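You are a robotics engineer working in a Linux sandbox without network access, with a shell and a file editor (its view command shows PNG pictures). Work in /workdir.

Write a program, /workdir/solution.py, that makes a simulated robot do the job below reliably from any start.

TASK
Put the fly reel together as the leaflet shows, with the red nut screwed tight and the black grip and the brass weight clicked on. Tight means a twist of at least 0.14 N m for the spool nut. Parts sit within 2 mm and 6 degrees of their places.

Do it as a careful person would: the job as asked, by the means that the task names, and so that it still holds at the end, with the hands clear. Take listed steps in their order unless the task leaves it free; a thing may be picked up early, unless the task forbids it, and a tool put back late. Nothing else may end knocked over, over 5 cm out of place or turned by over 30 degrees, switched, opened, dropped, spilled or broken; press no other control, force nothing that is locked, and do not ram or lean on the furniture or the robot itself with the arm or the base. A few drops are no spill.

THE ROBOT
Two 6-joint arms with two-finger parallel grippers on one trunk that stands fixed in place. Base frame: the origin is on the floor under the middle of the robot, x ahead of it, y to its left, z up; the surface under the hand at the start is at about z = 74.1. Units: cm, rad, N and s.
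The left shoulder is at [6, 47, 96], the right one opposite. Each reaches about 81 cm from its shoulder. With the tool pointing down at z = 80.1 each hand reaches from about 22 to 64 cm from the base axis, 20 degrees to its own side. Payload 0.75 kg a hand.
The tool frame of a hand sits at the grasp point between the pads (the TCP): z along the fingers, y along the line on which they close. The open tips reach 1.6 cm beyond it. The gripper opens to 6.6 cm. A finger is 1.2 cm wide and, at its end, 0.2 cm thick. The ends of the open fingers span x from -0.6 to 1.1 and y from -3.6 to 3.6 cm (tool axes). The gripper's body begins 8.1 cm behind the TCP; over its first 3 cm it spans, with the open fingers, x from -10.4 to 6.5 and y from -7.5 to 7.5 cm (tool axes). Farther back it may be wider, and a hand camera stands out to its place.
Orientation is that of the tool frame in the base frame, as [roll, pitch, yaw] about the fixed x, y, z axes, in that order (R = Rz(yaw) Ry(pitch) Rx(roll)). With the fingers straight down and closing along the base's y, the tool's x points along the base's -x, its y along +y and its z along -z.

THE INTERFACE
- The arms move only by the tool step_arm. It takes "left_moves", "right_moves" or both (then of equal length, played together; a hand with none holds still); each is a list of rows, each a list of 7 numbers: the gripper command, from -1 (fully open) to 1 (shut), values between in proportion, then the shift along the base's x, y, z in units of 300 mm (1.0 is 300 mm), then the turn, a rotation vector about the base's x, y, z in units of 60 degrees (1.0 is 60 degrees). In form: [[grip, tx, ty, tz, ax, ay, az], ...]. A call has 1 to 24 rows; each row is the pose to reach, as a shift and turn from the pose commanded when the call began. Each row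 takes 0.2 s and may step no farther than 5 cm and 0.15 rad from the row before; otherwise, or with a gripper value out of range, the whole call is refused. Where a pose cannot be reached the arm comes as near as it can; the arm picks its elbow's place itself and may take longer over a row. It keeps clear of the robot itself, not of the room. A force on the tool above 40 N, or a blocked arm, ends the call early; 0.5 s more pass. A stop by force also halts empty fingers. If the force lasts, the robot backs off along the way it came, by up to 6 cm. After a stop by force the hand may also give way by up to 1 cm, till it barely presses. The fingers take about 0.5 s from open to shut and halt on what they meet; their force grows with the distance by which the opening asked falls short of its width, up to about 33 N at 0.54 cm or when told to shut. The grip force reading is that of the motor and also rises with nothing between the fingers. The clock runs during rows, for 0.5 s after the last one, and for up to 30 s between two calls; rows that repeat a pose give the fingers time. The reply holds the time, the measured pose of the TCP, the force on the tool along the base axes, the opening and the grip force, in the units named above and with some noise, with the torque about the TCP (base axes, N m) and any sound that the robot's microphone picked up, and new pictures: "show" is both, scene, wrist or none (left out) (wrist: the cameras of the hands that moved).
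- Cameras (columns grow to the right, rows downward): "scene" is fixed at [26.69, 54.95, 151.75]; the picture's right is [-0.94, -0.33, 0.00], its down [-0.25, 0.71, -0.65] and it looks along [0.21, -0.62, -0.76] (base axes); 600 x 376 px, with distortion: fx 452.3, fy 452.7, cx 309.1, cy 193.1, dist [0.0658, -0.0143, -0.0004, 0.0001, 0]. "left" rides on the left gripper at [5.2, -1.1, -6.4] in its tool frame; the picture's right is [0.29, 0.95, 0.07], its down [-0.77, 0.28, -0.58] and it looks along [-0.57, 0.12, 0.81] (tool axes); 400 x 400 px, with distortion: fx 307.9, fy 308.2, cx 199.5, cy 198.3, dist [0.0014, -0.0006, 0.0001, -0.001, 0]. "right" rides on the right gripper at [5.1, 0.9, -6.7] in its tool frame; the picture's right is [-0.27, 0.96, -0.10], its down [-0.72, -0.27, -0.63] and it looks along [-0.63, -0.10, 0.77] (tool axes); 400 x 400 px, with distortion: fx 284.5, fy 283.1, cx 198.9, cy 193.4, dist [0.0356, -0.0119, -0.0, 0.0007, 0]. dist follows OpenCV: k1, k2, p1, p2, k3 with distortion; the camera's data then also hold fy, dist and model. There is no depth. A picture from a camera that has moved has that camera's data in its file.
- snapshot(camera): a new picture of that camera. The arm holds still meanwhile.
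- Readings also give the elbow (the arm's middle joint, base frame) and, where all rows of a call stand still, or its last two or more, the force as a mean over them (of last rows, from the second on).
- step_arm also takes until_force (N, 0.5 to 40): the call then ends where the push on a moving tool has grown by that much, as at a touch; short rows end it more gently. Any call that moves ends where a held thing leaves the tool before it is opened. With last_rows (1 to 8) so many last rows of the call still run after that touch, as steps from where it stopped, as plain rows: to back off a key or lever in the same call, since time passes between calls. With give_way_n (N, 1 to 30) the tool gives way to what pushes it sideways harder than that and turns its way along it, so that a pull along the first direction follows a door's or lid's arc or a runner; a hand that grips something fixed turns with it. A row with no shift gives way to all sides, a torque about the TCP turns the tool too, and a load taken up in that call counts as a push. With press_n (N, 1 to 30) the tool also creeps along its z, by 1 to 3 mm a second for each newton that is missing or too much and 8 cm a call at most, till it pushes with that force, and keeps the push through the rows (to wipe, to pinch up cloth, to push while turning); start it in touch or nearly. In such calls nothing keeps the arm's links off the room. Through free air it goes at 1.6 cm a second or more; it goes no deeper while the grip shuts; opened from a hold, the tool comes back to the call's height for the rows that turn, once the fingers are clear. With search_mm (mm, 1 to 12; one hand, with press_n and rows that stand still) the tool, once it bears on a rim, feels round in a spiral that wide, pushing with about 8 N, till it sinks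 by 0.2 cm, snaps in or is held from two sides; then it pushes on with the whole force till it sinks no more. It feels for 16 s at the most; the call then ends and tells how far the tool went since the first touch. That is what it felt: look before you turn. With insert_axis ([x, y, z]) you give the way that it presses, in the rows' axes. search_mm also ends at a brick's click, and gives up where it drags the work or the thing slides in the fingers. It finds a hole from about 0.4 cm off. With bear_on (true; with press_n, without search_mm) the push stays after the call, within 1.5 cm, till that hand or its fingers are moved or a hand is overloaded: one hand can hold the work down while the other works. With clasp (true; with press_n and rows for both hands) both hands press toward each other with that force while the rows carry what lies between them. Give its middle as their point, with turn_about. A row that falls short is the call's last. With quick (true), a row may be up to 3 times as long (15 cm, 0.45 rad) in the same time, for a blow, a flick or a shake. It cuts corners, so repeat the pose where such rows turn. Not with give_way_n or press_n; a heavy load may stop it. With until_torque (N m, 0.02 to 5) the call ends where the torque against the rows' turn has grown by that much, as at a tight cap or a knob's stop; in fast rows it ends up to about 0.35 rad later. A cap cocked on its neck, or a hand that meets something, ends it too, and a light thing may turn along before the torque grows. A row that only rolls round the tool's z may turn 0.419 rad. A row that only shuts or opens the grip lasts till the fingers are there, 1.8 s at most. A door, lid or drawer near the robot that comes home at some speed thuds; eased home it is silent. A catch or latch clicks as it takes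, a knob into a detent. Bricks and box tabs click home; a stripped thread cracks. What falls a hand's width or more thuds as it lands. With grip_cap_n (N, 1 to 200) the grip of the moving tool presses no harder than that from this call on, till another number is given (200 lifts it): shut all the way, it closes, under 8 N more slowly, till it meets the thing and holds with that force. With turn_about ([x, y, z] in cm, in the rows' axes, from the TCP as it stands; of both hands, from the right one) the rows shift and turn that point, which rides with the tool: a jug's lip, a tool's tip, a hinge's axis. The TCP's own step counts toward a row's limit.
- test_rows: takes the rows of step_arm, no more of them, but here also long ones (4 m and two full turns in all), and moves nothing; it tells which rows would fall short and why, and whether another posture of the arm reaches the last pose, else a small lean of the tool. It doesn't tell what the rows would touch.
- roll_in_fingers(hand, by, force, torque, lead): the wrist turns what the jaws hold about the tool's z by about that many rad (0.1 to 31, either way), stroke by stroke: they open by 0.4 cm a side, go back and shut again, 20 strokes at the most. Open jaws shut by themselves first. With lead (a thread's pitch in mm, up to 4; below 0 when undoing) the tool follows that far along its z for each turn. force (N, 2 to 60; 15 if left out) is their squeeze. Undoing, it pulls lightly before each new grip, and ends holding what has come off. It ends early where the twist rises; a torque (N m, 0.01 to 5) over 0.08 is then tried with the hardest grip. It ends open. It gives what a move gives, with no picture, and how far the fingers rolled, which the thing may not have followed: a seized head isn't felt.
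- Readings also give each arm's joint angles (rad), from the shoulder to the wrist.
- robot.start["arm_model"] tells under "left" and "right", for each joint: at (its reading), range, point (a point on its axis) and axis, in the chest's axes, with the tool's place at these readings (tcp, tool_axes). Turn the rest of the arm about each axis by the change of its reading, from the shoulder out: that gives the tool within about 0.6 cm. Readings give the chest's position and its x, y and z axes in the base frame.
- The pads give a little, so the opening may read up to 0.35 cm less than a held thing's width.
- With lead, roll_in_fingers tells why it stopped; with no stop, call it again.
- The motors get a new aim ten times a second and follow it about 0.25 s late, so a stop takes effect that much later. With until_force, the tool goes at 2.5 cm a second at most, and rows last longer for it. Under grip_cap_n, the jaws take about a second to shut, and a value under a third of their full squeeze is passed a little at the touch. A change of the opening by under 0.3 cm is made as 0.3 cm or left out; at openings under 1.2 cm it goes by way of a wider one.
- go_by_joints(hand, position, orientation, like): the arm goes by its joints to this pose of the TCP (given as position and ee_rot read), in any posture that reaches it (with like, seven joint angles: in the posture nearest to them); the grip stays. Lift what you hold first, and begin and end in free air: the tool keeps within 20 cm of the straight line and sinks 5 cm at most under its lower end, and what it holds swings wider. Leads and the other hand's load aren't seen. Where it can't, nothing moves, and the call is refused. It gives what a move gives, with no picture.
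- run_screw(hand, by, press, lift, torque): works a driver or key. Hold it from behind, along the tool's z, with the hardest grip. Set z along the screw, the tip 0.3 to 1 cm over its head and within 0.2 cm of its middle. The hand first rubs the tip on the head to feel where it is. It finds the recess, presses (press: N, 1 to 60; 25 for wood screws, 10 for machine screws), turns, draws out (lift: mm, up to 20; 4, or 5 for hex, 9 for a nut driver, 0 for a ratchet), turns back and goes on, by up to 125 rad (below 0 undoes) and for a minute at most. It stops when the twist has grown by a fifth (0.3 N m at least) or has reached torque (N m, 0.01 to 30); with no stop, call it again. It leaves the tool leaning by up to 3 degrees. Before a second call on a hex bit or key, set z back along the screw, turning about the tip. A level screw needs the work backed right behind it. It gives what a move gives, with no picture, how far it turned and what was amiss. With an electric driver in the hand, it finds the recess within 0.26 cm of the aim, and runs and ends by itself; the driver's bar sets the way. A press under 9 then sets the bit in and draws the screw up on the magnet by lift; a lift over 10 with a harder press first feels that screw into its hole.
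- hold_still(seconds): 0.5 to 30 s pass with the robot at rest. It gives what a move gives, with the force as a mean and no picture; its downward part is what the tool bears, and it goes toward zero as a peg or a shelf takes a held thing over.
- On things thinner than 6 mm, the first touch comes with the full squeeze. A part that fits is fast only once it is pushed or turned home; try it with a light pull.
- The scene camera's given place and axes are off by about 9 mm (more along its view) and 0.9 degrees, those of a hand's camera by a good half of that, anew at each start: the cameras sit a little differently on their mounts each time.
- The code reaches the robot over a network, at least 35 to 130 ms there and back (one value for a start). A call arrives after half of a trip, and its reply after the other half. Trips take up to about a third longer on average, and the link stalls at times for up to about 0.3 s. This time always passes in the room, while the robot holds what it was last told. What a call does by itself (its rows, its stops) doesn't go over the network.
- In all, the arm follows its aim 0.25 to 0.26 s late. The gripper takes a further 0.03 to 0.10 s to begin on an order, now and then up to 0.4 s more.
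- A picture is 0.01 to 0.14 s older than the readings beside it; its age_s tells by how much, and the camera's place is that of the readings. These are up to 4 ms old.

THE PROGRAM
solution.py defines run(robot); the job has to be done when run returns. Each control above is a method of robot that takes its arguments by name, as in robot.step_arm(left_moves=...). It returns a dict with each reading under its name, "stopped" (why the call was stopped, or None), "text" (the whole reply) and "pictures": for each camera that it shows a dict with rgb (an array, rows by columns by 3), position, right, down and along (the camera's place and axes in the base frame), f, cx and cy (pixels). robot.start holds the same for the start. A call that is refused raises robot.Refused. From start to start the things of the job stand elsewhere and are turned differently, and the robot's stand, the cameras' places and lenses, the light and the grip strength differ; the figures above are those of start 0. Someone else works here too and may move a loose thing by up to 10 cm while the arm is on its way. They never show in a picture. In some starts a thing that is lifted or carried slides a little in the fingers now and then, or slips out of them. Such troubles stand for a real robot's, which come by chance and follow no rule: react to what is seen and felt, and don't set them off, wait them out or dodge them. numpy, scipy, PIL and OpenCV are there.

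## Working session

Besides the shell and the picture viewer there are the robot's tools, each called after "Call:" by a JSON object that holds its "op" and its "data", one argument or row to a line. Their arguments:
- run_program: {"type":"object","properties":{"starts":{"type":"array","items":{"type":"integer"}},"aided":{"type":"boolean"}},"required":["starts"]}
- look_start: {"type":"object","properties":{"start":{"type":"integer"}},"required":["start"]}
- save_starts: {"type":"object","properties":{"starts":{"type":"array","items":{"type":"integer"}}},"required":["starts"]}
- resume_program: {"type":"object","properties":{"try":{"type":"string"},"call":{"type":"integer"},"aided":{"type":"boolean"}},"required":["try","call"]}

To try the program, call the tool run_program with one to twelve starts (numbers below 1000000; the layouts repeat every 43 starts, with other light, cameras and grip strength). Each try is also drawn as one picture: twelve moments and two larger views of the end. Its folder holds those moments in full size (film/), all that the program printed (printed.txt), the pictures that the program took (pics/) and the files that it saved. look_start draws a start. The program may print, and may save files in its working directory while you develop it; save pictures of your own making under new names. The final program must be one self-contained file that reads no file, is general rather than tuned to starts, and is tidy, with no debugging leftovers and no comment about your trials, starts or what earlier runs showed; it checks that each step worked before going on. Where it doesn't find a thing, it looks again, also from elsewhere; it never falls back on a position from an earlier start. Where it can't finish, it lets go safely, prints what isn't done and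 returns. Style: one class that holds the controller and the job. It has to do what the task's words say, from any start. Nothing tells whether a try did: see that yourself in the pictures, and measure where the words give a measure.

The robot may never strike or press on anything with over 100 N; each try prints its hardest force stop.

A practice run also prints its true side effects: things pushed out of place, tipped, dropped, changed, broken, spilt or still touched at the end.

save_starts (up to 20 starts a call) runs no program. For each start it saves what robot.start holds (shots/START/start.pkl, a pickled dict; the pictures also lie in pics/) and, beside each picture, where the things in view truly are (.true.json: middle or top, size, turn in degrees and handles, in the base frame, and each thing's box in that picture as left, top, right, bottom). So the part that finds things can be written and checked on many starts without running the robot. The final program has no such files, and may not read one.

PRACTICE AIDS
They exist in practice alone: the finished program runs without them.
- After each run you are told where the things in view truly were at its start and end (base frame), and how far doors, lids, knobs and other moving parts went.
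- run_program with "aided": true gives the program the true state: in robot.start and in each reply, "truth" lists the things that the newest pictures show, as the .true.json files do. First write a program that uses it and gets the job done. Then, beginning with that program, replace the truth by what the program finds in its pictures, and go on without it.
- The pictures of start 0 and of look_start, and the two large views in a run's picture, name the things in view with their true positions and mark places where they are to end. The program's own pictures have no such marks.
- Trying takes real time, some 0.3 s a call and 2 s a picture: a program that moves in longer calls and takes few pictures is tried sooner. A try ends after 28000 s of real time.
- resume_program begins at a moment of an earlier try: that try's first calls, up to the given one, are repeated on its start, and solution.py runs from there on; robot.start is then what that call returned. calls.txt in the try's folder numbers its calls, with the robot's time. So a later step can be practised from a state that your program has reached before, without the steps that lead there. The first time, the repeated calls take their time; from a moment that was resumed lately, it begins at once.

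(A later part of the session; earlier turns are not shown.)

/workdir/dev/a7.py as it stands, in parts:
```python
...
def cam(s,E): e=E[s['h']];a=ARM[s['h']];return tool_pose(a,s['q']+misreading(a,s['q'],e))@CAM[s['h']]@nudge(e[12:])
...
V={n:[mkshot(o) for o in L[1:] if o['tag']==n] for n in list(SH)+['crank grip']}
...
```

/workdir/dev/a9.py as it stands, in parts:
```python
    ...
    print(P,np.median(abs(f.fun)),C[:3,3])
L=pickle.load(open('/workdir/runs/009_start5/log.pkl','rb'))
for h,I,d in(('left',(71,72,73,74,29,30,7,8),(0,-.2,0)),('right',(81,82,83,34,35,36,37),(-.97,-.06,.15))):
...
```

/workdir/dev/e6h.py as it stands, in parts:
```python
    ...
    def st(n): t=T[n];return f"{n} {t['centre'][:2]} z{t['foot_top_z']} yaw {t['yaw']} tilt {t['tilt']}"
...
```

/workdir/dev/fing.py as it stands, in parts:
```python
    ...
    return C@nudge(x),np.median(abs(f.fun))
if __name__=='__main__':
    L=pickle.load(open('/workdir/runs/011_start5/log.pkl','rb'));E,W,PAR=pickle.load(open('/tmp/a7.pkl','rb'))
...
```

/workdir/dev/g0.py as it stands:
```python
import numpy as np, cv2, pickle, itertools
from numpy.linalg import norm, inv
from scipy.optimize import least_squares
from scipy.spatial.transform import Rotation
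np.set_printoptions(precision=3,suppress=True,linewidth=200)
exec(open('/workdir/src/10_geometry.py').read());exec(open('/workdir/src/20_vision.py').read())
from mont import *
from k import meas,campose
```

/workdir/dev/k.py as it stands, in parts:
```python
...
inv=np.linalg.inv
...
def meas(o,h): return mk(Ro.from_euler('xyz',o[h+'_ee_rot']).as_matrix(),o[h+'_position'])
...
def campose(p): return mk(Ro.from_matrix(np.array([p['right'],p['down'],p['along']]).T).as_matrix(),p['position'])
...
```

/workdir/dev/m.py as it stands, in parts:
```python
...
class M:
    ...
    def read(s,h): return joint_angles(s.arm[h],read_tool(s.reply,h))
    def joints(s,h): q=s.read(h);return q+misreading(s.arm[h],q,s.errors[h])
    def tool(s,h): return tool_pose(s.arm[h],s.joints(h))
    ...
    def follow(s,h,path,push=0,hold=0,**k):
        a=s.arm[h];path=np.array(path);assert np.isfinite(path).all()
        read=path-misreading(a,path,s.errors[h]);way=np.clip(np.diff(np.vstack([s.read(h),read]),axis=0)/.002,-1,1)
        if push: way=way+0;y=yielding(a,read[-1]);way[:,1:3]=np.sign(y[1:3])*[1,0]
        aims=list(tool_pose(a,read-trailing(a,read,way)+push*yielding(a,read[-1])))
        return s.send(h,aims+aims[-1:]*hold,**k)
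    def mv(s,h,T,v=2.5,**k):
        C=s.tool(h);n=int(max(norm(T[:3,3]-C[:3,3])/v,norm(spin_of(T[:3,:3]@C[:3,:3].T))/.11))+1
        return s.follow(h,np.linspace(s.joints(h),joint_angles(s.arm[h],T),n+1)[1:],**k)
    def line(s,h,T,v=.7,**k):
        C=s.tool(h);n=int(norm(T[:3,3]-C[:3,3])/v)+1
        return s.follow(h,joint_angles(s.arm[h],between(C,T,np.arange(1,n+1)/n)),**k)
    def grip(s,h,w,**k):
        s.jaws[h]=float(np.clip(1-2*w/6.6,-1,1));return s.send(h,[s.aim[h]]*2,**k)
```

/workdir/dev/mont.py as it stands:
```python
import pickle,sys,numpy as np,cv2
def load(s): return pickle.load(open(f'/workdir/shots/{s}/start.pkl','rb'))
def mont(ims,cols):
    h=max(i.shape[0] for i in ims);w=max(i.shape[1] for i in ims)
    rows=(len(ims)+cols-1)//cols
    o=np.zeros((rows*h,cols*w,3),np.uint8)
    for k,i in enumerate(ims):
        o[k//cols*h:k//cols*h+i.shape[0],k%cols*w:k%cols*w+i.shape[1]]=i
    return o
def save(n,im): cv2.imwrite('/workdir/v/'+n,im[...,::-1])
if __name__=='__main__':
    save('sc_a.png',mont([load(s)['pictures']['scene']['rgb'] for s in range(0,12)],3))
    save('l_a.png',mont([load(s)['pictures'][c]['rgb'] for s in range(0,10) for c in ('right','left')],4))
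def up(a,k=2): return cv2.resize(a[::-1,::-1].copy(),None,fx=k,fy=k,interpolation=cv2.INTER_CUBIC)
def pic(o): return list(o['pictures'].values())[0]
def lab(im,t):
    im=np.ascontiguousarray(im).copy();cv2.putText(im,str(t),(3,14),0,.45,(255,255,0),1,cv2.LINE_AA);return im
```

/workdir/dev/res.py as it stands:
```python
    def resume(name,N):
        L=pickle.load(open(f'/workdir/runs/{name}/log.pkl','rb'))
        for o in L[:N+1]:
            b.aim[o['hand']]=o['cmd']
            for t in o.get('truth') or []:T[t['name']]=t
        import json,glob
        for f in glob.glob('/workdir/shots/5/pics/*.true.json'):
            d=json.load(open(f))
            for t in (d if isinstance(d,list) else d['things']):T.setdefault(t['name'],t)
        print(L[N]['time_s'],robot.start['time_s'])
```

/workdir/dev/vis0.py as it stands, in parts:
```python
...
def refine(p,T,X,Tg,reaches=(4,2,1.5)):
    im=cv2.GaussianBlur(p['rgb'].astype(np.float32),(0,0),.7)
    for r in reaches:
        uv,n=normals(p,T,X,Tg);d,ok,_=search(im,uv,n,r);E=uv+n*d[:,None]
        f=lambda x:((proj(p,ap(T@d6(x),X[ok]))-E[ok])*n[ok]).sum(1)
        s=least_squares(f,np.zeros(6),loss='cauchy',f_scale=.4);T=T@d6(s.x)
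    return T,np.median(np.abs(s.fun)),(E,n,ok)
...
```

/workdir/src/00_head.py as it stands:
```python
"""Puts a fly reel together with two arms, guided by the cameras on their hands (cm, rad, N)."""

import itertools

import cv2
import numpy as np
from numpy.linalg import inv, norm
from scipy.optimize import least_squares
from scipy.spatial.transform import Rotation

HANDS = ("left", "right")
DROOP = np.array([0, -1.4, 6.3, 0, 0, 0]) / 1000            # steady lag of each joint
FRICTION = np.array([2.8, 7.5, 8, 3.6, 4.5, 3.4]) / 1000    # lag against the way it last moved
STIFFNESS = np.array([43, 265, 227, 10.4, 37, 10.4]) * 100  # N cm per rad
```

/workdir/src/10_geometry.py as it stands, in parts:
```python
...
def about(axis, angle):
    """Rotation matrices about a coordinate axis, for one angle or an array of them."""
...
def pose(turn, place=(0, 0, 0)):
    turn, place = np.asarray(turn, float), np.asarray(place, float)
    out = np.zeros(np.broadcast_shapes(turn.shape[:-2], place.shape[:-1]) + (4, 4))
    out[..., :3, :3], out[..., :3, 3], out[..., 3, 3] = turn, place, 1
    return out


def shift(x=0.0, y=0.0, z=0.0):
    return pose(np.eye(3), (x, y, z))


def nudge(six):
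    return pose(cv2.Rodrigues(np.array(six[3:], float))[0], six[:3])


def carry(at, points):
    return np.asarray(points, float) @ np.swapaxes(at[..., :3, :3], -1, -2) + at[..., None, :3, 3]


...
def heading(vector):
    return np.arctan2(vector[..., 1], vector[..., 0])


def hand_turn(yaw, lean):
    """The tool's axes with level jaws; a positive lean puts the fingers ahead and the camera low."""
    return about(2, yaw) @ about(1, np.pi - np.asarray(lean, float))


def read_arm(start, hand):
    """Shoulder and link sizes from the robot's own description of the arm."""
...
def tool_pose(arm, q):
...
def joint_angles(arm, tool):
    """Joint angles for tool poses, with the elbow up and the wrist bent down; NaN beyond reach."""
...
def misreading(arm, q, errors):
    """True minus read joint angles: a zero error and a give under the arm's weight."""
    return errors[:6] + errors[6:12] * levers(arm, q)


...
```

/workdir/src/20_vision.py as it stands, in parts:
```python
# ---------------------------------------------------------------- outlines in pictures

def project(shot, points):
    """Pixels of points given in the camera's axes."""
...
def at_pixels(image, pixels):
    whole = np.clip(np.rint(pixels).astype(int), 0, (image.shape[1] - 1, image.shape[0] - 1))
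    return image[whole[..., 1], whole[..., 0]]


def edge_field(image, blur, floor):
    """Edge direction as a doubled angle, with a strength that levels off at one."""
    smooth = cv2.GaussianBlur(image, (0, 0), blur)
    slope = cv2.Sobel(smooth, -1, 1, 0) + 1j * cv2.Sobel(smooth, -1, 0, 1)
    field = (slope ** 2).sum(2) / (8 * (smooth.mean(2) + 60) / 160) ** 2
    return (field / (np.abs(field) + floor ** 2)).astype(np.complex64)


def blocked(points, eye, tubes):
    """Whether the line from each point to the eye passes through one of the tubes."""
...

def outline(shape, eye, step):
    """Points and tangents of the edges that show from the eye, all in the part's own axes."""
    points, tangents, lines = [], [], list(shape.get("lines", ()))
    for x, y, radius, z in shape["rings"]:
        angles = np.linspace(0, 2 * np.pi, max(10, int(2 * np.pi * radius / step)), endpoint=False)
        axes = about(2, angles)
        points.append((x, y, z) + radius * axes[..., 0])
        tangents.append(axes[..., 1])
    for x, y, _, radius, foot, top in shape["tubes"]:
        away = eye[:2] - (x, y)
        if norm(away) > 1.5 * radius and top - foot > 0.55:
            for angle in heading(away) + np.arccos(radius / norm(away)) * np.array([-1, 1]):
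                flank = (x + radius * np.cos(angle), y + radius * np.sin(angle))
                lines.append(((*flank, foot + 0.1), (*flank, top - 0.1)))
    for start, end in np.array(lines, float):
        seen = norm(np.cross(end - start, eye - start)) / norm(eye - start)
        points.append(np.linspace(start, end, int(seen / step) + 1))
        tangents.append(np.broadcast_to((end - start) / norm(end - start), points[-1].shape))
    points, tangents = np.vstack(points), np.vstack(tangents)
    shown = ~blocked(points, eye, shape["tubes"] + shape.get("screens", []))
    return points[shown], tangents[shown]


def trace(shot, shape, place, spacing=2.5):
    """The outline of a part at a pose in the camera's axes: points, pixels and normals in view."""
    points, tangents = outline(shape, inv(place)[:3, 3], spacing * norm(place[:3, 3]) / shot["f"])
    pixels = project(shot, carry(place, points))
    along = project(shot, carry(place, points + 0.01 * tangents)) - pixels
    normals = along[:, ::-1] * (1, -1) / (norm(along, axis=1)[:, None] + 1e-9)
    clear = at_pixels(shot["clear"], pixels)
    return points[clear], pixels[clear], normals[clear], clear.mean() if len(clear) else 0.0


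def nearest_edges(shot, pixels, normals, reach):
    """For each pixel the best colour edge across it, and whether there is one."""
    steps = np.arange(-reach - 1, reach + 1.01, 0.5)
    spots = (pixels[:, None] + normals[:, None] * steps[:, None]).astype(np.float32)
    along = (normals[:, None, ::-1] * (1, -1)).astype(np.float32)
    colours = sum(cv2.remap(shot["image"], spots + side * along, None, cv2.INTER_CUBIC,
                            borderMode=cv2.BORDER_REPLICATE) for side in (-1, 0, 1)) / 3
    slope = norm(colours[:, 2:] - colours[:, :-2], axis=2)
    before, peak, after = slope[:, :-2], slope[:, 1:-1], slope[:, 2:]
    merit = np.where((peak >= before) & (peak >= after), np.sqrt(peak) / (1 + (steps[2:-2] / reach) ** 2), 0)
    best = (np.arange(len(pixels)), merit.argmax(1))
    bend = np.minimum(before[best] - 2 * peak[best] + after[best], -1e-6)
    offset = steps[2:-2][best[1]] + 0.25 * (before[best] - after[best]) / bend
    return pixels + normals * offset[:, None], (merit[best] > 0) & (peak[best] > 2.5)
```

```bash
cd /workdir; sed -n '4,/SPOOL/p' runs/014_start5/printed.txt | cut -c1-150; wc -l runs/014_start5/calls.txt
```

```text
ball bearing width 1.63 32.4 ball bearing [33.0, -13.0] z[74.6, 75.8] yaw -61.0 tilt 0
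  -0.40 0 [ 0.05 -0.03 -0.01] part-tip [ 0.04  0.01 -0.4 ] tilt 0 [36.2, -2.8] [0.0, -0.9, 3.2]
  -0.90 0 [ 0.06  0.02 -0.01] part-tip [ 0.04  0.01 -0.9 ] tilt 0 [36.2, -2.8] [4.5, 5.8, 7.7]
AT 18
6 [0.05 0.01 0.  ] [0.04 0.01 4.9 ] 0 [0.1, -1.0, 9.1]
9 [0.05 0.01 0.  ] [0.04 0.01 4.9 ] 0 [2.5, 2.3, 11.8]
12 [ 0.04  0.01 -0.02] [0.04 0.01 4.9 ] 0 [3.7, 3.7, 15.0]
15 [-0.07 -0.07 -0.3 ] [-0.06  0.01  4.6 ] 1 [3.0, 2.7, 14.9]
15 [-0.08 -0.1  -0.38] [-0.06  0.01  4.2 ] 2 [4.9, 6.5, 15.1]
15 [-0.08 -0.07 -0.43] [-0.06  0.01  3.8 ] 2 [5.1, 6.7, 16.4]
15 [-0.08 -0.06 -0.42] [-0.06  0.01  3.4 ] 2 [4.4, 6.9, 15.2]
15 [-0.09 -0.07 -0.36] [-0.06  0.01  3.  ] 2 [5.2, 6.1, 16.1]
15 [-0.11 -0.06 -0.41] [-0.06  0.01  2.6 ] 2 [4.3, 6.3, 15.5]
15 [-0.06 -0.06 -0.4 ] [-0.06  0.01  2.2 ] 2 [4.2, 6.4, 15.7]
15 [-0.11 -0.05 -0.45] [-0.06  0.01  1.8 ] 2 [4.1, 6.7, 15.3]
15 [-0.12 -0.08 -0.49] [-0.06  0.01  1.3 ] 2 [-0.4, -0.3, 14.5]
15 [-0.1  -0.04 -0.08] [-0.06  0.01  1.3 ] 0 [3.4, 4.8, 20.0]
18 [-0.08 -0.04 -0.13] [-0.06  0.01  1.3 ] 0 [4.5, 5.5, 21.1]
18 [-0.09 -0.05 -0.02] [-0.06  0.01  1.3 ] 0 [-3.5, -4.5, 19.4]
21 [-0.12 -0.06 -0.05] [-0.06  0.01  1.3 ] 0 [-3.8, -6.0, 20.4]
24 [-0.11 -0.07 -0.12] [-0.06  0.01  1.3 ] 0 [6.8, 9.9, 26.6]
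27 [-0.12 -0.08  0.  ] [-0.06  0.01  1.3 ] 0 [0.5, -1.1, 26.1]
30 [-0.13 -0.08  0.01] [-0.06  0.01  1.3 ] 0 [-5.3, -10.2, 29.0]
LEFT ball bearing [35.4, -2.7] z[75.9, 77.1] yaw -55.0 tilt 0 reel frame [36.2, -2.8] z[74.6, 80.4] yaw -97.0 tilt 0
SPOOL at 40
151 runs/014_start5/calls.txt
```

```bash
cd /workdir
cat > dev/e7.py <<'E'
    resume('014_start5',81)
    try:
        h='right';n='spool nut';R=hand_turn(rad(170),0)
        for k in range(12):
            G=b.tool(h);c=np.r_[T[n]['centre'][:2],0];b.tag='turn'
            for j in range(2,5,2):
                Ts=[shift(*c)@pose(about(2,-a))@shift(*-c)@G for a in np.arange(j-2+.125,j+.01,.125)];Ts=np.array(Ts);Ts[:,2,3]=b.tool(h)[2,3]
                o=b.follow(h,joint_angles(b.arm[h],Ts),push=6,show='wrist',until_torque=.1)
                print(len(b.log)-1,k,j,b.tool(h)[:3,3],'%.0f'%np.degrees(b.joints(h)[5]),o[h+'_moment'],o[h+'_contact_force'][2],st(n)[9:],T['line spool']['yaw'],T['reel frame']['yaw'])
                if o['stopped']:return
            b.line(h,b.tool(h));b.grip(h,4.2);b.mv(h,pose(R,foot(n)+[0,0,.85])@shift(-.1,0,-1.3));b.grip(h,0,show='wrist')
    finally:
        pickle.dump(b.log,open('log.pkl','wb'))
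E
cat src/00_head.py src/10_geometry.py dev/m.py dev/e6h.py dev/res.py dev/e7.py > solution.py; python -c "import solution"
```

```text
(no output)
```

Call:
{"op": "resume_program", "data": {
  "try": "014_start5",
  "call": 151,
  "aided": true
}}

```text
start 5: the program ran to its end; ended at 463 s after 64 calls; force stops 0; side effects: reel nut is still touched; picture: runs/015_start5/film.png
truly, at the start (base frame, cm): reel frame middle [36.2, -8.0, 77.5], turned -88.0 degrees; cork washer middle [27.6, 7.9, 76.3], turned -78.0 degrees; click gear middle [34.1, 8.7, 76.4], turned -85.0 degrees; ball bearing middle [30.2, 14.2, 75.2], turned -7.0 degrees; line spool middle [41.4, -24.6, 76.7], turned 32.0 degrees; spool nut middle [26.6, -8.1, 75.3], turned -52.0 degrees; crank grip middle [40.9, -33.7, 75.4], turned 83.0 degrees; counterweight middle [29.0, -34.0, 75.2], turned -147.0 degrees; washer rest middle [34.1, 8.7, 75.4], turned 95.0 degrees; rubber work mat middle [35.0, -8.1, 74.5], turned -88.0 degrees; fly reel leaflet middle [60.5, -7.9, 87.6], turned -91.0 degrees
truly, at the end (base frame, cm): reel frame middle [35.8, -3.7, 77.5], turned -105.0 degrees; ball bearing middle [35.1, -3.5, 76.5], turned -63.0 degrees; line spool middle [35.1, -3.5, 78.1], turned -95.0 degrees; spool nut middle [35.1, -3.5, 80.4], turned 52.0 degrees; crank grip middle [41.0, -33.7, 75.4], turned 17.0 degrees; counterweight middle [29.0, -34.0, 75.2], turned -147.0 degrees; rubber work mat middle [35.0, -8.1, 74.5], turned -88.0 degrees; washer rest middle [34.1, 8.7, 75.4], turned 95.0 degrees; fly reel leaflet middle [60.5, -7.9, 87.6], turned -91.0 degrees
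264.2 264.2
2 0 2 [35.62 -2.47 81.94] 0 [-0.32, 0.2, 0.03] 14.6  [35.4, -2.7] z[80.2, 81.6] yaw -55.0 tilt 0 -87.0 -98.0
3 0 4 [35.6  -2.79 81.9 ] 115 [0.23, -0.14, 0.07] 12.1  [35.5, -2.7] z[80.2, 81.6] yaw -170.0 tilt 0 -87.0 -98.0
9 1 2 [35.51 -2.66 82.18] 1 [-0.23, 0.28, 0.0] 15.7  [35.4, -2.8] z[80.2, 81.6] yaw 76.0 tilt 0 -90.0 -101.0
10 1 4 [35.49 -2.87 82.14] 115 [0.11, -0.18, 0.08] 8.2  [35.4, -2.8] z[80.1, 81.5] yaw -39.0 tilt 0 -90.0 -101.0
16 2 2 [35.52 -2.71 82.12] 0 [-0.04, -0.08, 0.07] 8.1  [35.4, -2.9] z[80.1, 81.5] yaw -153.0 tilt 0 -90.0 -101.0
17 2 4 [35.5  -2.97 82.11] 115 [0.15, -0.2, 0.07] 8.5  [35.4, -2.9] z[80.1, 81.5] yaw 93.0 tilt 0 -90.0 -101.0
23 3 2 [35.53 -2.75 82.12] 1 [0.06, -0.03, 0.04] 9.2  [35.4, -2.9] z[80.0, 81.4] yaw -22.0 tilt 0 -90.0 -101.0
24 3 4 [35.52 -2.99 82.07] 115 [-0.24, 0.18, 0.05] 15.4  [35.4, -2.9] z[80.0, 81.4] yaw -136.0 tilt 0 -90.0 -101.0
30 4 2 [35.48 -2.86 81.97] 0 [0.07, -0.02, 0.04] 11.1  [35.3, -3.0] z[80.0, 81.4] yaw 110.0 tilt 0 -90.0 -101.0
31 4 4 [35.44 -3.05 81.91] 115 [0.11, -0.1, 0.07] 11.5  [35.3, -3.0] z[79.9, 81.3] yaw -4.0 tilt 0 -90.0 -101.0
37 5 2 [35.46 -2.91 82.02] 0 [0.07, 0.02, 0.07] 13.4  [35.3, -3.1] z[79.9, 81.3] yaw -118.0 tilt 0 -92.0 -103.0
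38 5 4 [35.43 -3.24 81.97] 115 [0.27, -0.22, 0.09] 8.7  [35.3, -3.1] z[79.9, 81.3] yaw 128.0 tilt 0 -92.0 -103.0
44 6 2 [35.41 -3.04 82.07] 1 [0.13, -0.03, 0.1] 7.9  [35.3, -3.2] z[79.8, 81.3] yaw 13.0 tilt 0 -94.0 -104.0
45 6 4 [35.4  -3.23 82.04] 115 [-0.03, -0.01, 0.07] 15.0  [35.3, -3.2] z[79.8, 81.2] yaw -101.0 tilt 0 -94.0 -104.0
51 7 2 [35.29 -3.17 81.7 ] 1 [-0.27, 0.27, -0.02] 14.7  [35.2, -3.3] z[79.8, 81.2] yaw 145.0 tilt 0 -94.0 -104.0
52 7 4 [35.28 -3.34 81.64] 115 [0.04, -0.13, 0.09] 8.6  [35.2, -3.3] z[79.7, 81.2] yaw 30.0 tilt 0 -94.0 -104.0
58 8 2 [35.27 -3.28 81.75] 0 [0.02, -0.03, 0.04] 9.0  [35.1, -3.4] z[79.7, 81.1] yaw -84.0 tilt 0 -94.0 -104.0
59 8 4 [35.25 -3.47 81.69] 115 [0.12, -0.14, 0.09] 8.4  [35.1, -3.4] z[79.7, 81.1] yaw 161.0 tilt 0 -94.0 -104.0
65 turn ['stopped in row 16 (right hand): the torque grew by the amount asked; the commanded pose is now the measured one']
65 9 2 [35.26 -3.37 81.61] -5 [-0.11, -0.01, -0.2] 2.2  [35.1, -3.5] z[79.7, 81.1] yaw 52.0 tilt 0 -95.0 -105.0
```

```bash
cd /workdir; cat > dev/e7.py <<'E'
    resume('015_start5',65)
    try:
        h='right';n='spool nut'
        for k in range(26):
            G=b.tool(h);c=np.r_[T[n]['centre'][:2],0];b.tag='turn';a=.03 if k<4 else .06 if k<12 else .1 if k<20 else .2
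            o=b.follow(h,[joint_angles(b.arm[h],shift(*c)@pose(about(2,-a))@shift(*-c)@G)],push=8 if k<16 else 20,show='wrist',hold=1)
            print(k,a,b.tool(h)[:3,3],'%.3f'%(b.joints(h)[5]),o[h+'_moment'][2],o[h+'_contact_force'][2],o[h+'_grip_width'],T[n]['foot_top_z'],T[n]['yaw'],T['line spool']['yaw'],T['reel frame']['yaw'])
    finally:
        pickle.dump(b.log,open('log.pkl','wb'))
E
cat src/00_head.py src/10_geometry.py dev/m.py dev/e6h.py dev/res.py dev/e7.py > solution.py; python -c "import solution"; tail -n 1 runs/015_start5/calls.txt
```

```text
215 463.2 s step_arm
```

Call:
{"op": "resume_program", "data": {
  "try": "015_start5",
  "call": 215,
  "aided": true
}}

```text
start 5: the program ran to its end; ended at 491 s after 26 calls; force stops 0; side effects: reel spool is still touched; reel nut is still touched; picture: runs/016_start5/film.png
truly, at the start (base frame, cm): reel frame middle [36.2, -8.0, 77.5], turned -88.0 degrees; cork washer middle [27.6, 7.9, 76.3], turned -78.0 degrees; click gear middle [34.1, 8.7, 76.4], turned -85.0 degrees; ball bearing middle [30.2, 14.2, 75.2], turned -7.0 degrees; line spool middle [41.4, -24.6, 76.7], turned 32.0 degrees; spool nut middle [26.6, -8.1, 75.3], turned -52.0 degrees; crank grip middle [40.9, -33.7, 75.4], turned 83.0 degrees; counterweight middle [29.0, -34.0, 75.2], turned -147.0 degrees; washer rest middle [34.1, 8.7, 75.4], turned 95.0 degrees; rubber work mat middle [35.0, -8.1, 74.5], turned -88.0 degrees; fly reel leaflet middle [60.5, -7.9, 87.6], turned -91.0 degrees
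truly, at the end (base frame, cm): reel frame middle [31.3, -2.5, 77.7], turned -180.0 degrees; line spool middle [31.4, -1.7, 78.2], turned -169.0 degrees; spool nut middle [31.4, -1.6, 80.5], turned -24.0 degrees; crank grip middle [41.0, -33.7, 75.4], turned 17.0 degrees; counterweight middle [29.0, -34.0, 75.2], turned -147.0 degrees; rubber work mat middle [35.0, -8.1, 74.5], turned -88.0 degrees; washer rest middle [34.1, 8.7, 75.4], turned 95.0 degrees; fly reel leaflet middle [60.5, -7.9, 87.6], turned -91.0 degrees
1  ['stopped in row 16 (right hand): the torque grew by the amount asked; the commanded pose is now the measured one']
463.2 463.2
0 0.03 [35.25 -3.33 81.61] -0.085 0.11 8.9 2.58 [79.7, 81.1] 52.0 -94.0 -105.0
1 0.03 [35.26 -3.32 81.61] -0.084 0.18 6.7 2.58 [79.7, 81.1] 52.0 -94.0 -105.0
2 0.03 [35.26 -3.32 81.61] -0.084 0.23 4.8 2.58 [79.7, 81.1] 52.0 -95.0 -105.0
3 0.03 [35.26 -3.32 81.61] -0.084 0.2 4.9 2.58 [79.7, 81.1] 52.0 -95.0 -105.0
4 0.06 [35.21 -3.35 81.62] -0.044 0.13 4.1 2.58 [79.7, 81.1] 49.0 -97.0 -107.0
5 0.06 [35.19 -3.41 81.61] -0.009 0.11 1.6 2.58 [79.7, 81.1] 47.0 -99.0 -109.0
6 0.06 [35.14 -3.44 81.61] 0.030 0.14 1.7 2.58 [79.7, 81.1] 45.0 -101.0 -111.0
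7 0.06 [35.05 -3.47 81.63] 0.070 0.16 4.2 2.58 [79.7, 81.1] 43.0 -103.0 -113.0
8 0.06 [34.97 -3.52 81.62] 0.108 0.13 1.5 2.58 [79.7, 81.1] 41.0 -105.0 -115.0
9 0.06 [34.81 -3.51 81.62] 0.150 0.08 0.8 2.58 [79.7, 81.1] 39.0 -107.0 -118.0
10 0.06 [34.7  -3.44 81.62] 0.191 0.12 3.8 2.58 [79.7, 81.1] 36.0 -109.0 -120.0
11 0.06 [34.59 -3.44 81.61] 0.229 0.15 2.2 2.58 [79.7, 81.1] 34.0 -111.0 -122.0
12 0.1 [34.39 -3.32 81.63] 0.307 0.18 2.4 2.58 [79.7, 81.1] 30.0 -116.0 -126.0
13 0.1 [34.32 -3.31 81.63] 0.394 0.13 0.3 2.58 [79.7, 81.1] 25.0 -120.0 -131.0
14 0.1 [34.13 -3.22 81.62] 0.477 0.15 2.3 2.58 [79.7, 81.1] 20.0 -124.0 -136.0
15 0.1 [33.91 -3.08 81.62] 0.557 0.15 3.0 2.58 [79.7, 81.1] 16.0 -129.0 -140.0
16 0.1 [33.87 -3.1  81.57] 0.631 0.29 14.2 2.58 [79.7, 81.1] 15.0 -129.0 -141.0
17 0.1 [33.81 -3.12 81.51] 0.709 0.27 11.7 2.58 [79.6, 81.1] 15.0 -130.0 -141.0
18 0.1 [33.76 -3.15 81.45] 0.797 0.22 10.4 2.58 [79.6, 81.1] 15.0 -130.0 -141.0
19 0.1 [33.69 -3.15 81.38] 0.883 0.11 12.3 2.58 [79.6, 81.1] 15.0 -130.0 -141.0
20 0.2 [33.57 -3.2  81.25] 1.061 0.21 10.7 2.55 [79.6, 81.1] 15.0 -130.0 -142.0
21 0.2 [33.47 -3.3  81.13] 1.233 0.33 11.3 2.51 [79.6, 81.1] 12.0 -132.0 -144.0
22 0.2 [32.86 -3.   81.17] 1.400 0.3 12.7 2.51 [79.7, 81.1] 3.0 -141.0 -153.0
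23 0.2 [32.32 -2.54 81.23] 1.567 0.28 12.0 2.51 [79.7, 81.2] -6.0 -151.0 -162.0
24 0.2 [31.87 -2.03 81.24] 1.729 0.28 12.7 2.51 [79.7, 81.3] -15.0 -160.0 -171.0
25 0.2 [31.43 -1.46 81.3 ] 1.894 0.31 14.4 2.51 [79.8, 81.3] -24.0 -168.0 -180.0
```

```bash
cd /workdir
cd dev; python - <<'E'
from a7 import *
E,W,PAR=pickle.load(open('/tmp/a7.pkl','rb'))
ims=[]
for s in V['crank grip']:
    u=project(s,carry(inv(cam(s,E)),[[41,-33.7,75.3]]))[0]
    ims.append(np.clip(up(cv2.getRectSubPix(s['rgb'],(120,120),tuple(u)),3)*1.6,0,255).astype(np.uint8))
save('a.png',mont(ims,3))
E
```

```text
(no output)
```

View /workdir/v/a.png

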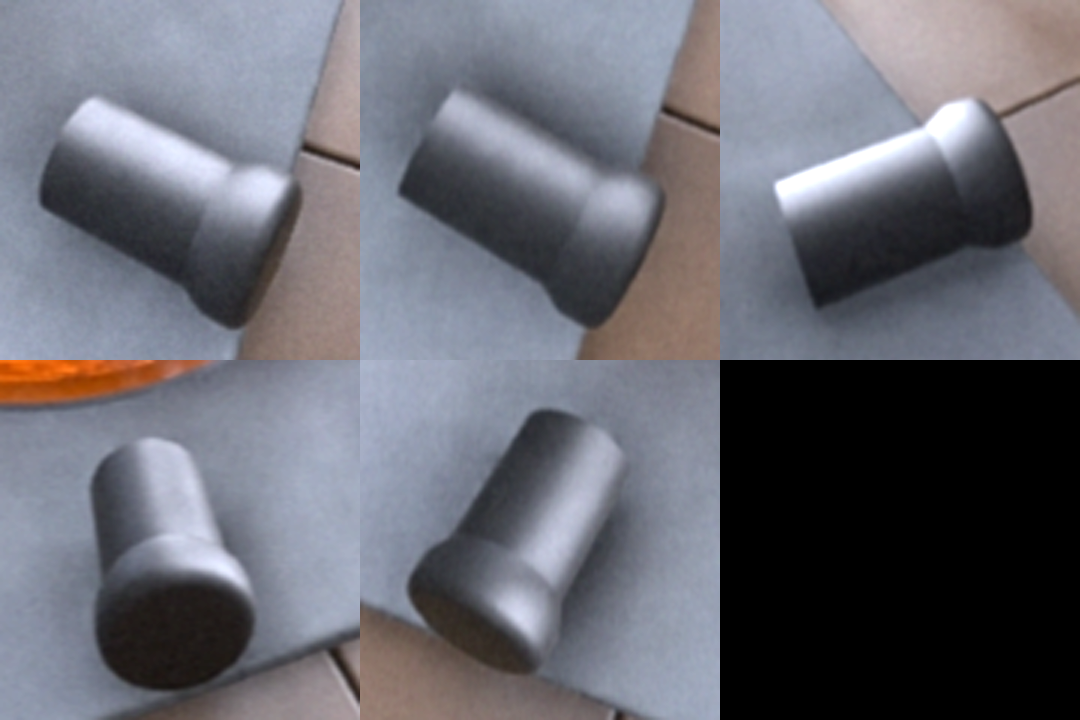

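```bash
cd /workdir; python - <<'E'
s=open('src/20_vision.py').read()
a=s.index('def outline(');b=s.index('def nearest_edges(')
s=s[:a]+'''def outline(shape, eye, step):
    """Points and tangents of the edges that show from the eye, all in the part's own axes."""
    points, tangents, lines = [], [], list(shape.get("lines", ()))

    def ring(x, y, radius, z, slopes=None):
        axes = about(2, np.linspace(0, 2 * np.pi, max(10, int(2 * np.pi * radius / step)), endpoint=False))
        if slopes:
            ahead = axes[..., 0] @ (eye - (x, y, z)) - radius
            below, above = (rise * ahead - run * (eye[2] - z) for run, rise in slopes)
            axes = axes[below * above < 0]
        points.append((x, y, z) + radius * axes[..., 0])
        tangents.append(axes[..., 1])

    for x, y, radius, z in shape.get("rings", ()):
        ring(x, y, radius, z)
    for x, y, *profile in shape.get("flanks", ()):
        away, slopes = eye[:2] - (x, y), np.diff(profile, axis=0).tolist()
        for i, (run, rise) in enumerate(slopes):
            radius, z = profile[i]
            if i:
                ring(x, y, radius, z, slopes[i - 1:i + 1])
            grazing = (radius + run / rise * (eye[2] - z)) / (norm(away) + 1e-6)
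            for angle in heading(away) + np.arccos([grazing] * 2) * (-1, 1) if abs(grazing) < 1 else ():
                lines.append([(x + r * np.cos(angle), y + r * np.sin(angle), z) for r, z in profile[i:i + 2]])
    for start, end in np.array(lines, float):
        count = int(norm(np.cross(end - start, eye - start)) / norm(eye - start) / step) + 1
        points.append(start + np.outer(np.arange(count) + 0.5, end - start) / count)
        tangents.append(np.tile((end - start) / norm(end - start), (count, 1)))
    points, tangents = np.vstack(points), np.vstack(tangents)
    shown = ~blocked(points, eye, shape.get("solid", ()))
    return points[shown], tangents[shown]


def trace(shot, shape, place, spacing=2.5):
    """The outline of a part at a pose in the camera's axes: points, pixels, normals, share in view."""
    points, tangents = outline(shape, inv(place)[:3, 3], spacing * norm(place[:3, 3]) / shot["f"])
    pixels = project(shot, carry(place, points))
    along = project(shot, carry(place, points + 0.01 * tangents)) - pixels
    normals = along[:, ::-1] * (1, -1) / (norm(along, axis=1)[:, None] + 1e-9)
    clear = at_pixels(shot["clear"], pixels)
    return points[clear], pixels[clear], normals[clear], clear.sum() / max(len(clear), 1)


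def agreement(shot, pixels, normals):
    """How well the picture's edges run along an outline, from 0 for not at all to 1."""
    along = (at_pixels(shot["field"], pixels) * (normals[..., 0] - 1j * normals[..., 1]) ** 2).real
    return along.sum(-1) / (along.shape[-1] + 2)


'''+s[b:]
s+='''def refine(shape, place, views, doubt, reaches=(5, 3, 2, 1.5)):
    """Fit a pose to the edges in (shot, camera pose) views; doubt is its prior spread in own axes."""
    moved, prior = np.zeros(6), np.diag(1 / np.square(doubt))
    for reach in reaches:
        matches = []
        for shot, camera in views:
            points, pixels, normals, _ = trace(shot, shape, inv(camera) @ place @ nudge(moved))
            if len(points):
                edges, found = nearest_edges(shot, pixels, normals, reach)
                matches.append((shot, inv(camera) @ place, points[found], edges[found], normals[found]))
        for _ in range(4 if matches else 0):
            trials = np.array([nudge(moved + step) for step in 1e-4 * np.eye(7, 6)])
            misses = np.hstack([((project(shot, carry(seen @ trials, points)) - edges) * normals).sum(-1)
                                for shot, seen, points, edges, normals in matches])
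            slopes = (misses[:6] - misses[6]) / 1e-4
            weighted = 0.3 * slopes / (1 + (misses[6] / (0.3 * reach)) ** 2)
            moved -= np.linalg.solve(weighted @ slopes.T + prior, weighted @ misses[6] + prior @ moved)
    return place @ nudge(moved)


'''
open('src/20_vision.py','w').write(s)
E
cat > dev/b1.py <<'E'
from g0 import *
from scipy.spatial import cKDTree
L=pickle.load(open('/workdir/runs/009_start5/log.pkl','rb'));S=L[0];H=('left','right')
E,W,PAR=pickle.load(open('/tmp/a7.pkl','rb'))
ARM={h:read_arm(S,h) for h in H};CAM={h:inv(meas(S,h))@campose(S['pictures'][h]) for h in H}
def mkshot(o):
    h=o['hand'];s=dict(pic(o));s['image']=cv2.GaussianBlur(s['rgb'].astype(np.float32),(0,0),.6);s['h']=h
    s['q']=joint_angles(ARM[h],meas(o,h));s['clear']=np.ones((400,400),bool);s['field']=edge_field(s['image'],1.5,3);return s
def cam(s): e=E[s['h']];a=ARM[s['h']];return tool_pose(a,s['q']+misreading(a,s['q'],e))@CAM[s['h']]@nudge(e[12:])
def views(n): return [(s,cam(s)) for s in(mkshot(o) for o in L[1:] if o['tag']==n)]
def draw(V,sh,T,k=4,r=90):
    ims=[]
    for s,C in V:
        uv=trace(s,sh,inv(C)@T,1.5)[1];u=np.round((uv.min(0)+uv.max(0))/2)-.5;im=cv2.resize(np.clip(cv2.getRectSubPix(s['rgb'],(r,r),tuple(u))*1.3,0,255).astype(np.uint8),None,fx=k,fy=k,interpolation=cv2.INTER_CUBIC)
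        for p in (uv-u+r/2)*k-.5:cv2.circle(im,tuple(np.round(p).astype(int)),1,(0,255,255),-1)
        ims.append(im[::-1,::-1])
    return ims
def dims(f,T,V):
    x=np.array(f.__defaults__,float)
    for r in(4,3,2,2):
        Ed=[]
        for s,C in V:
            _,uv,n,_=trace(s,f(*x),inv(C)@T,1.5);e,ok=nearest_edges(s,uv,n,r);Ed.append(e[ok])
        def res(y):
            o=[]
            for k,((s,C),e) in enumerate(zip(V,Ed)):
                _,uv,n,_=trace(s,f(*y[:len(x)]),inv(C)@T@nudge([*y[len(x):len(x)+5],0]),.7);uv=uv+y[len(x)+5:].reshape(-1,2)[k];i=cKDTree(uv).query(e)[1];o.append(abs(((uv[i]-e)*n[i]).sum(1)))
            return np.concatenate(o+[y[len(x)+5:]*.3,(y[:len(x)]-x)*3])
        y=least_squares(res,np.r_[x,np.zeros(5+2*len(V))],loss='cauchy',f_scale=r/4,max_nfev=15).x;T=T@nudge([*y[len(x):len(x)+5],0]);x=y[:len(x)]
    print(dict(zip(f.__code__.co_varnames,x.round(3).tolist())),T[:3,3],T[:3,2]);return f(*x),T
if __name__=='__main__':
    g=lambda r=.7,z1=1.95,R=.9,z2=2.45,r3=.76,H=2.7:dict(rings=[(0,0,r,0),(0,0,r3,H)],flanks=[(0,0,(r,0),(r,z1),(R,z2),(r3,H))],solid=[(0,0,0,r,0,H),(0,0,0,R-.03,z2-.1,z2+.1),(0,0,0,r3,z2,H)])
    V=views('crank grip');best=[]
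    for a in np.arange(0,6.28,.4):
        T=refine(g(),pose(about(2,a)@about(1,1.5),[41,-33.7,75.4])@shift(z=-1.35),V,[.3]*3+[.3,.02,.01],(9,5,3,2));best.append((np.mean([agreement(s,*trace(s,g(),inv(C)@T)[1:3]) for s,C in V]),T))
    print(np.array([b[0] for b in best]));T=max(best,key=lambda b:b[0])[1];ims=draw(V,*dims(g,T,V),3,110)[:5]
    n=lambda R=1.33,z1=1.1,r2=1.1,H=1.4:dict(rings=[(0,0,R,0)],flanks=[(0,0,(R,0),(R,z1),(r2,H))],solid=[(0,0,0,R,0,z1)])
    V=views('spool nut');ims+=draw(V,*dims(n,W['spool nut'],V),3,110)[:5]
    n=lambda R=.68,z1=1.1,r2=.62,H=1.2:dict(rings=[(0,0,R,0),(0,0,r2,H)],flanks=[(0,0,(R,0),(R,z1))],solid=[(0,0,0,R,0,z1)])
    V=views('counterweight');ims+=draw(V,*dims(n,W['counterweight'],V),5,66)[:5]
    save('a.png',mont(ims,5))
E
cd dev; python b1.py
```

```text
[-0.093 -0.041  0.065  0.217  0.289  0.149  0.063 -0.017 -0.09  -0.038  0.049  0.415  0.363  0.092  0.002 -0.049]
{'r': 0.681, 'z1': 1.693, 'R': 0.883, 'z2': 2.475, 'r3': 0.765, 'H': 2.719} [ 41.278 -32.593  75.221] [-0.307 -0.946  0.108]Traceback (most recent call last):
  File "/workdir/dev/b1.py", line 38, in <module>
    V=views('spool nut');ims+=draw(V,*dims(n,W['spool nut'],V),3,110)[:5]
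                                      ~~~~^^^^^^^^^^^^^^^^^^^^
  File "/workdir/dev/b1.py", line 29, in dims
    y=least_squares(res,np.r_[x,np.zeros(5+2*len(V))],loss='cauchy',f_scale=r/4,max_nfev=15).x;T=T@nudge([*y[len(x):len(x)+5],0]);x=y[:len(x)]
      ~~~~~~~~~~~~~^^^^^^^^^^^^^^^^^^^^^^^^^^^^^^^^^^^^^^^^^^^^^^^^^^^^^^^^^^^^^^^^^^^^^^^^^
    return func(*args, **kwargs)
    result = trf(vector_fun.fun, vector_fun.jac, x0, f0, J0, lb, ub, ftol, xtol,
                 gtol, max_nfev, x_scale, loss_function, tr_solver,
                 tr_options.copy(), verbose, callback=callback_wrapped)
    return trf_no_bounds(
        fun, jac, x0, f0, J0, ftol, xtol, gtol, max_nfev, x_scale,
        loss_function, tr_solver, tr_options, verbose, callback=callback)
    f_new = fun(x_new)
    self._update_fun()
    ~~~~~~~~~~~~~~~~^^
    self.f = self.fun_wrapped(xp_copy(self.x))
             ~~~~~~~~~~~~~~~~^^^^^^^^^^^^^^^^^
    return np.atleast_1d(self.fun(x))
                         ~~~~~~~~^^^
    return self.f(x, *self.args, **self.kwargs)
           ~~~~~~^^^^^^^^^^^^^^^^^^^^^^^^^^^^^^
  File "/workdir/dev/b1.py", line 27, in res
    _,uv,n,_=trace(s,f(*y[:len(x)]),inv(C)@T@nudge([*y[len(x):len(x)+5],0]),.7);uv=uv+y[len(x)+5:].reshape(-1,2)[k];i=cKDTree(uv).query(e)[1];o.append(abs(((uv[i]-e)*n[i]).sum(1)))
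                                                                                                                                                             ~~^^^
IndexError: index 0 is out of bounds for axis 0 with size 0
```

View /workdir/v/a.png

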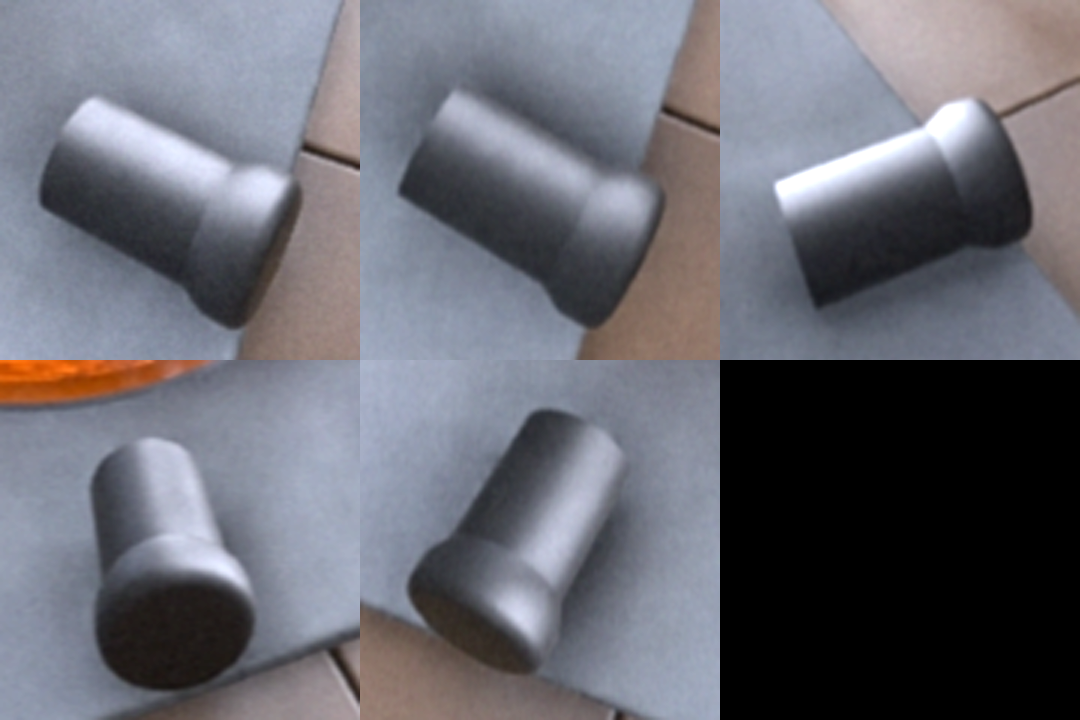

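```bash
cd /workdir/dev; python - <<'E'
s=open('b1.py').read()
s=s.replace("loss='cauchy',f_scale=r/4,max_nfev=15).x;","loss='cauchy',f_scale=r/4,max_nfev=25,bounds=(np.r_[x-.15,[-.3]*5,[-4]*2*len(V)],np.r_[x+.15,[.3]*5,[4]*2*len(V)])).x\n        for (s,C),d in zip(V,y[len(x)+5:].reshape(-1,2)):s['cx']+=d[0];s['cy']+=d[1]\n        ")
open('b1.py','w').write(s)
E
python b1.py
```

```text
[-0.093 -0.041  0.065  0.217  0.289  0.149  0.063 -0.017 -0.09  -0.038  0.049  0.415  0.363  0.092  0.002 -0.049]
{'r': 0.696, 'z1': 1.738, 'R': 0.878, 'z2': 2.351, 'r3': 0.821, 'H': 2.734} [ 41.41  -32.414  75.17 ] [-0.318 -0.947  0.052]
{'R': 1.3, 'z1': 1.217, 'r2': 1.089, 'H': 1.388} [26.554 -8.11  74.58 ] [0.007 0.001 1.   ]
{'R': 0.683, 'z1': 1.1, 'r2': 0.667, 'H': 1.2} [ 29.006 -33.968  74.335] [0.049 0.026 0.998]
```

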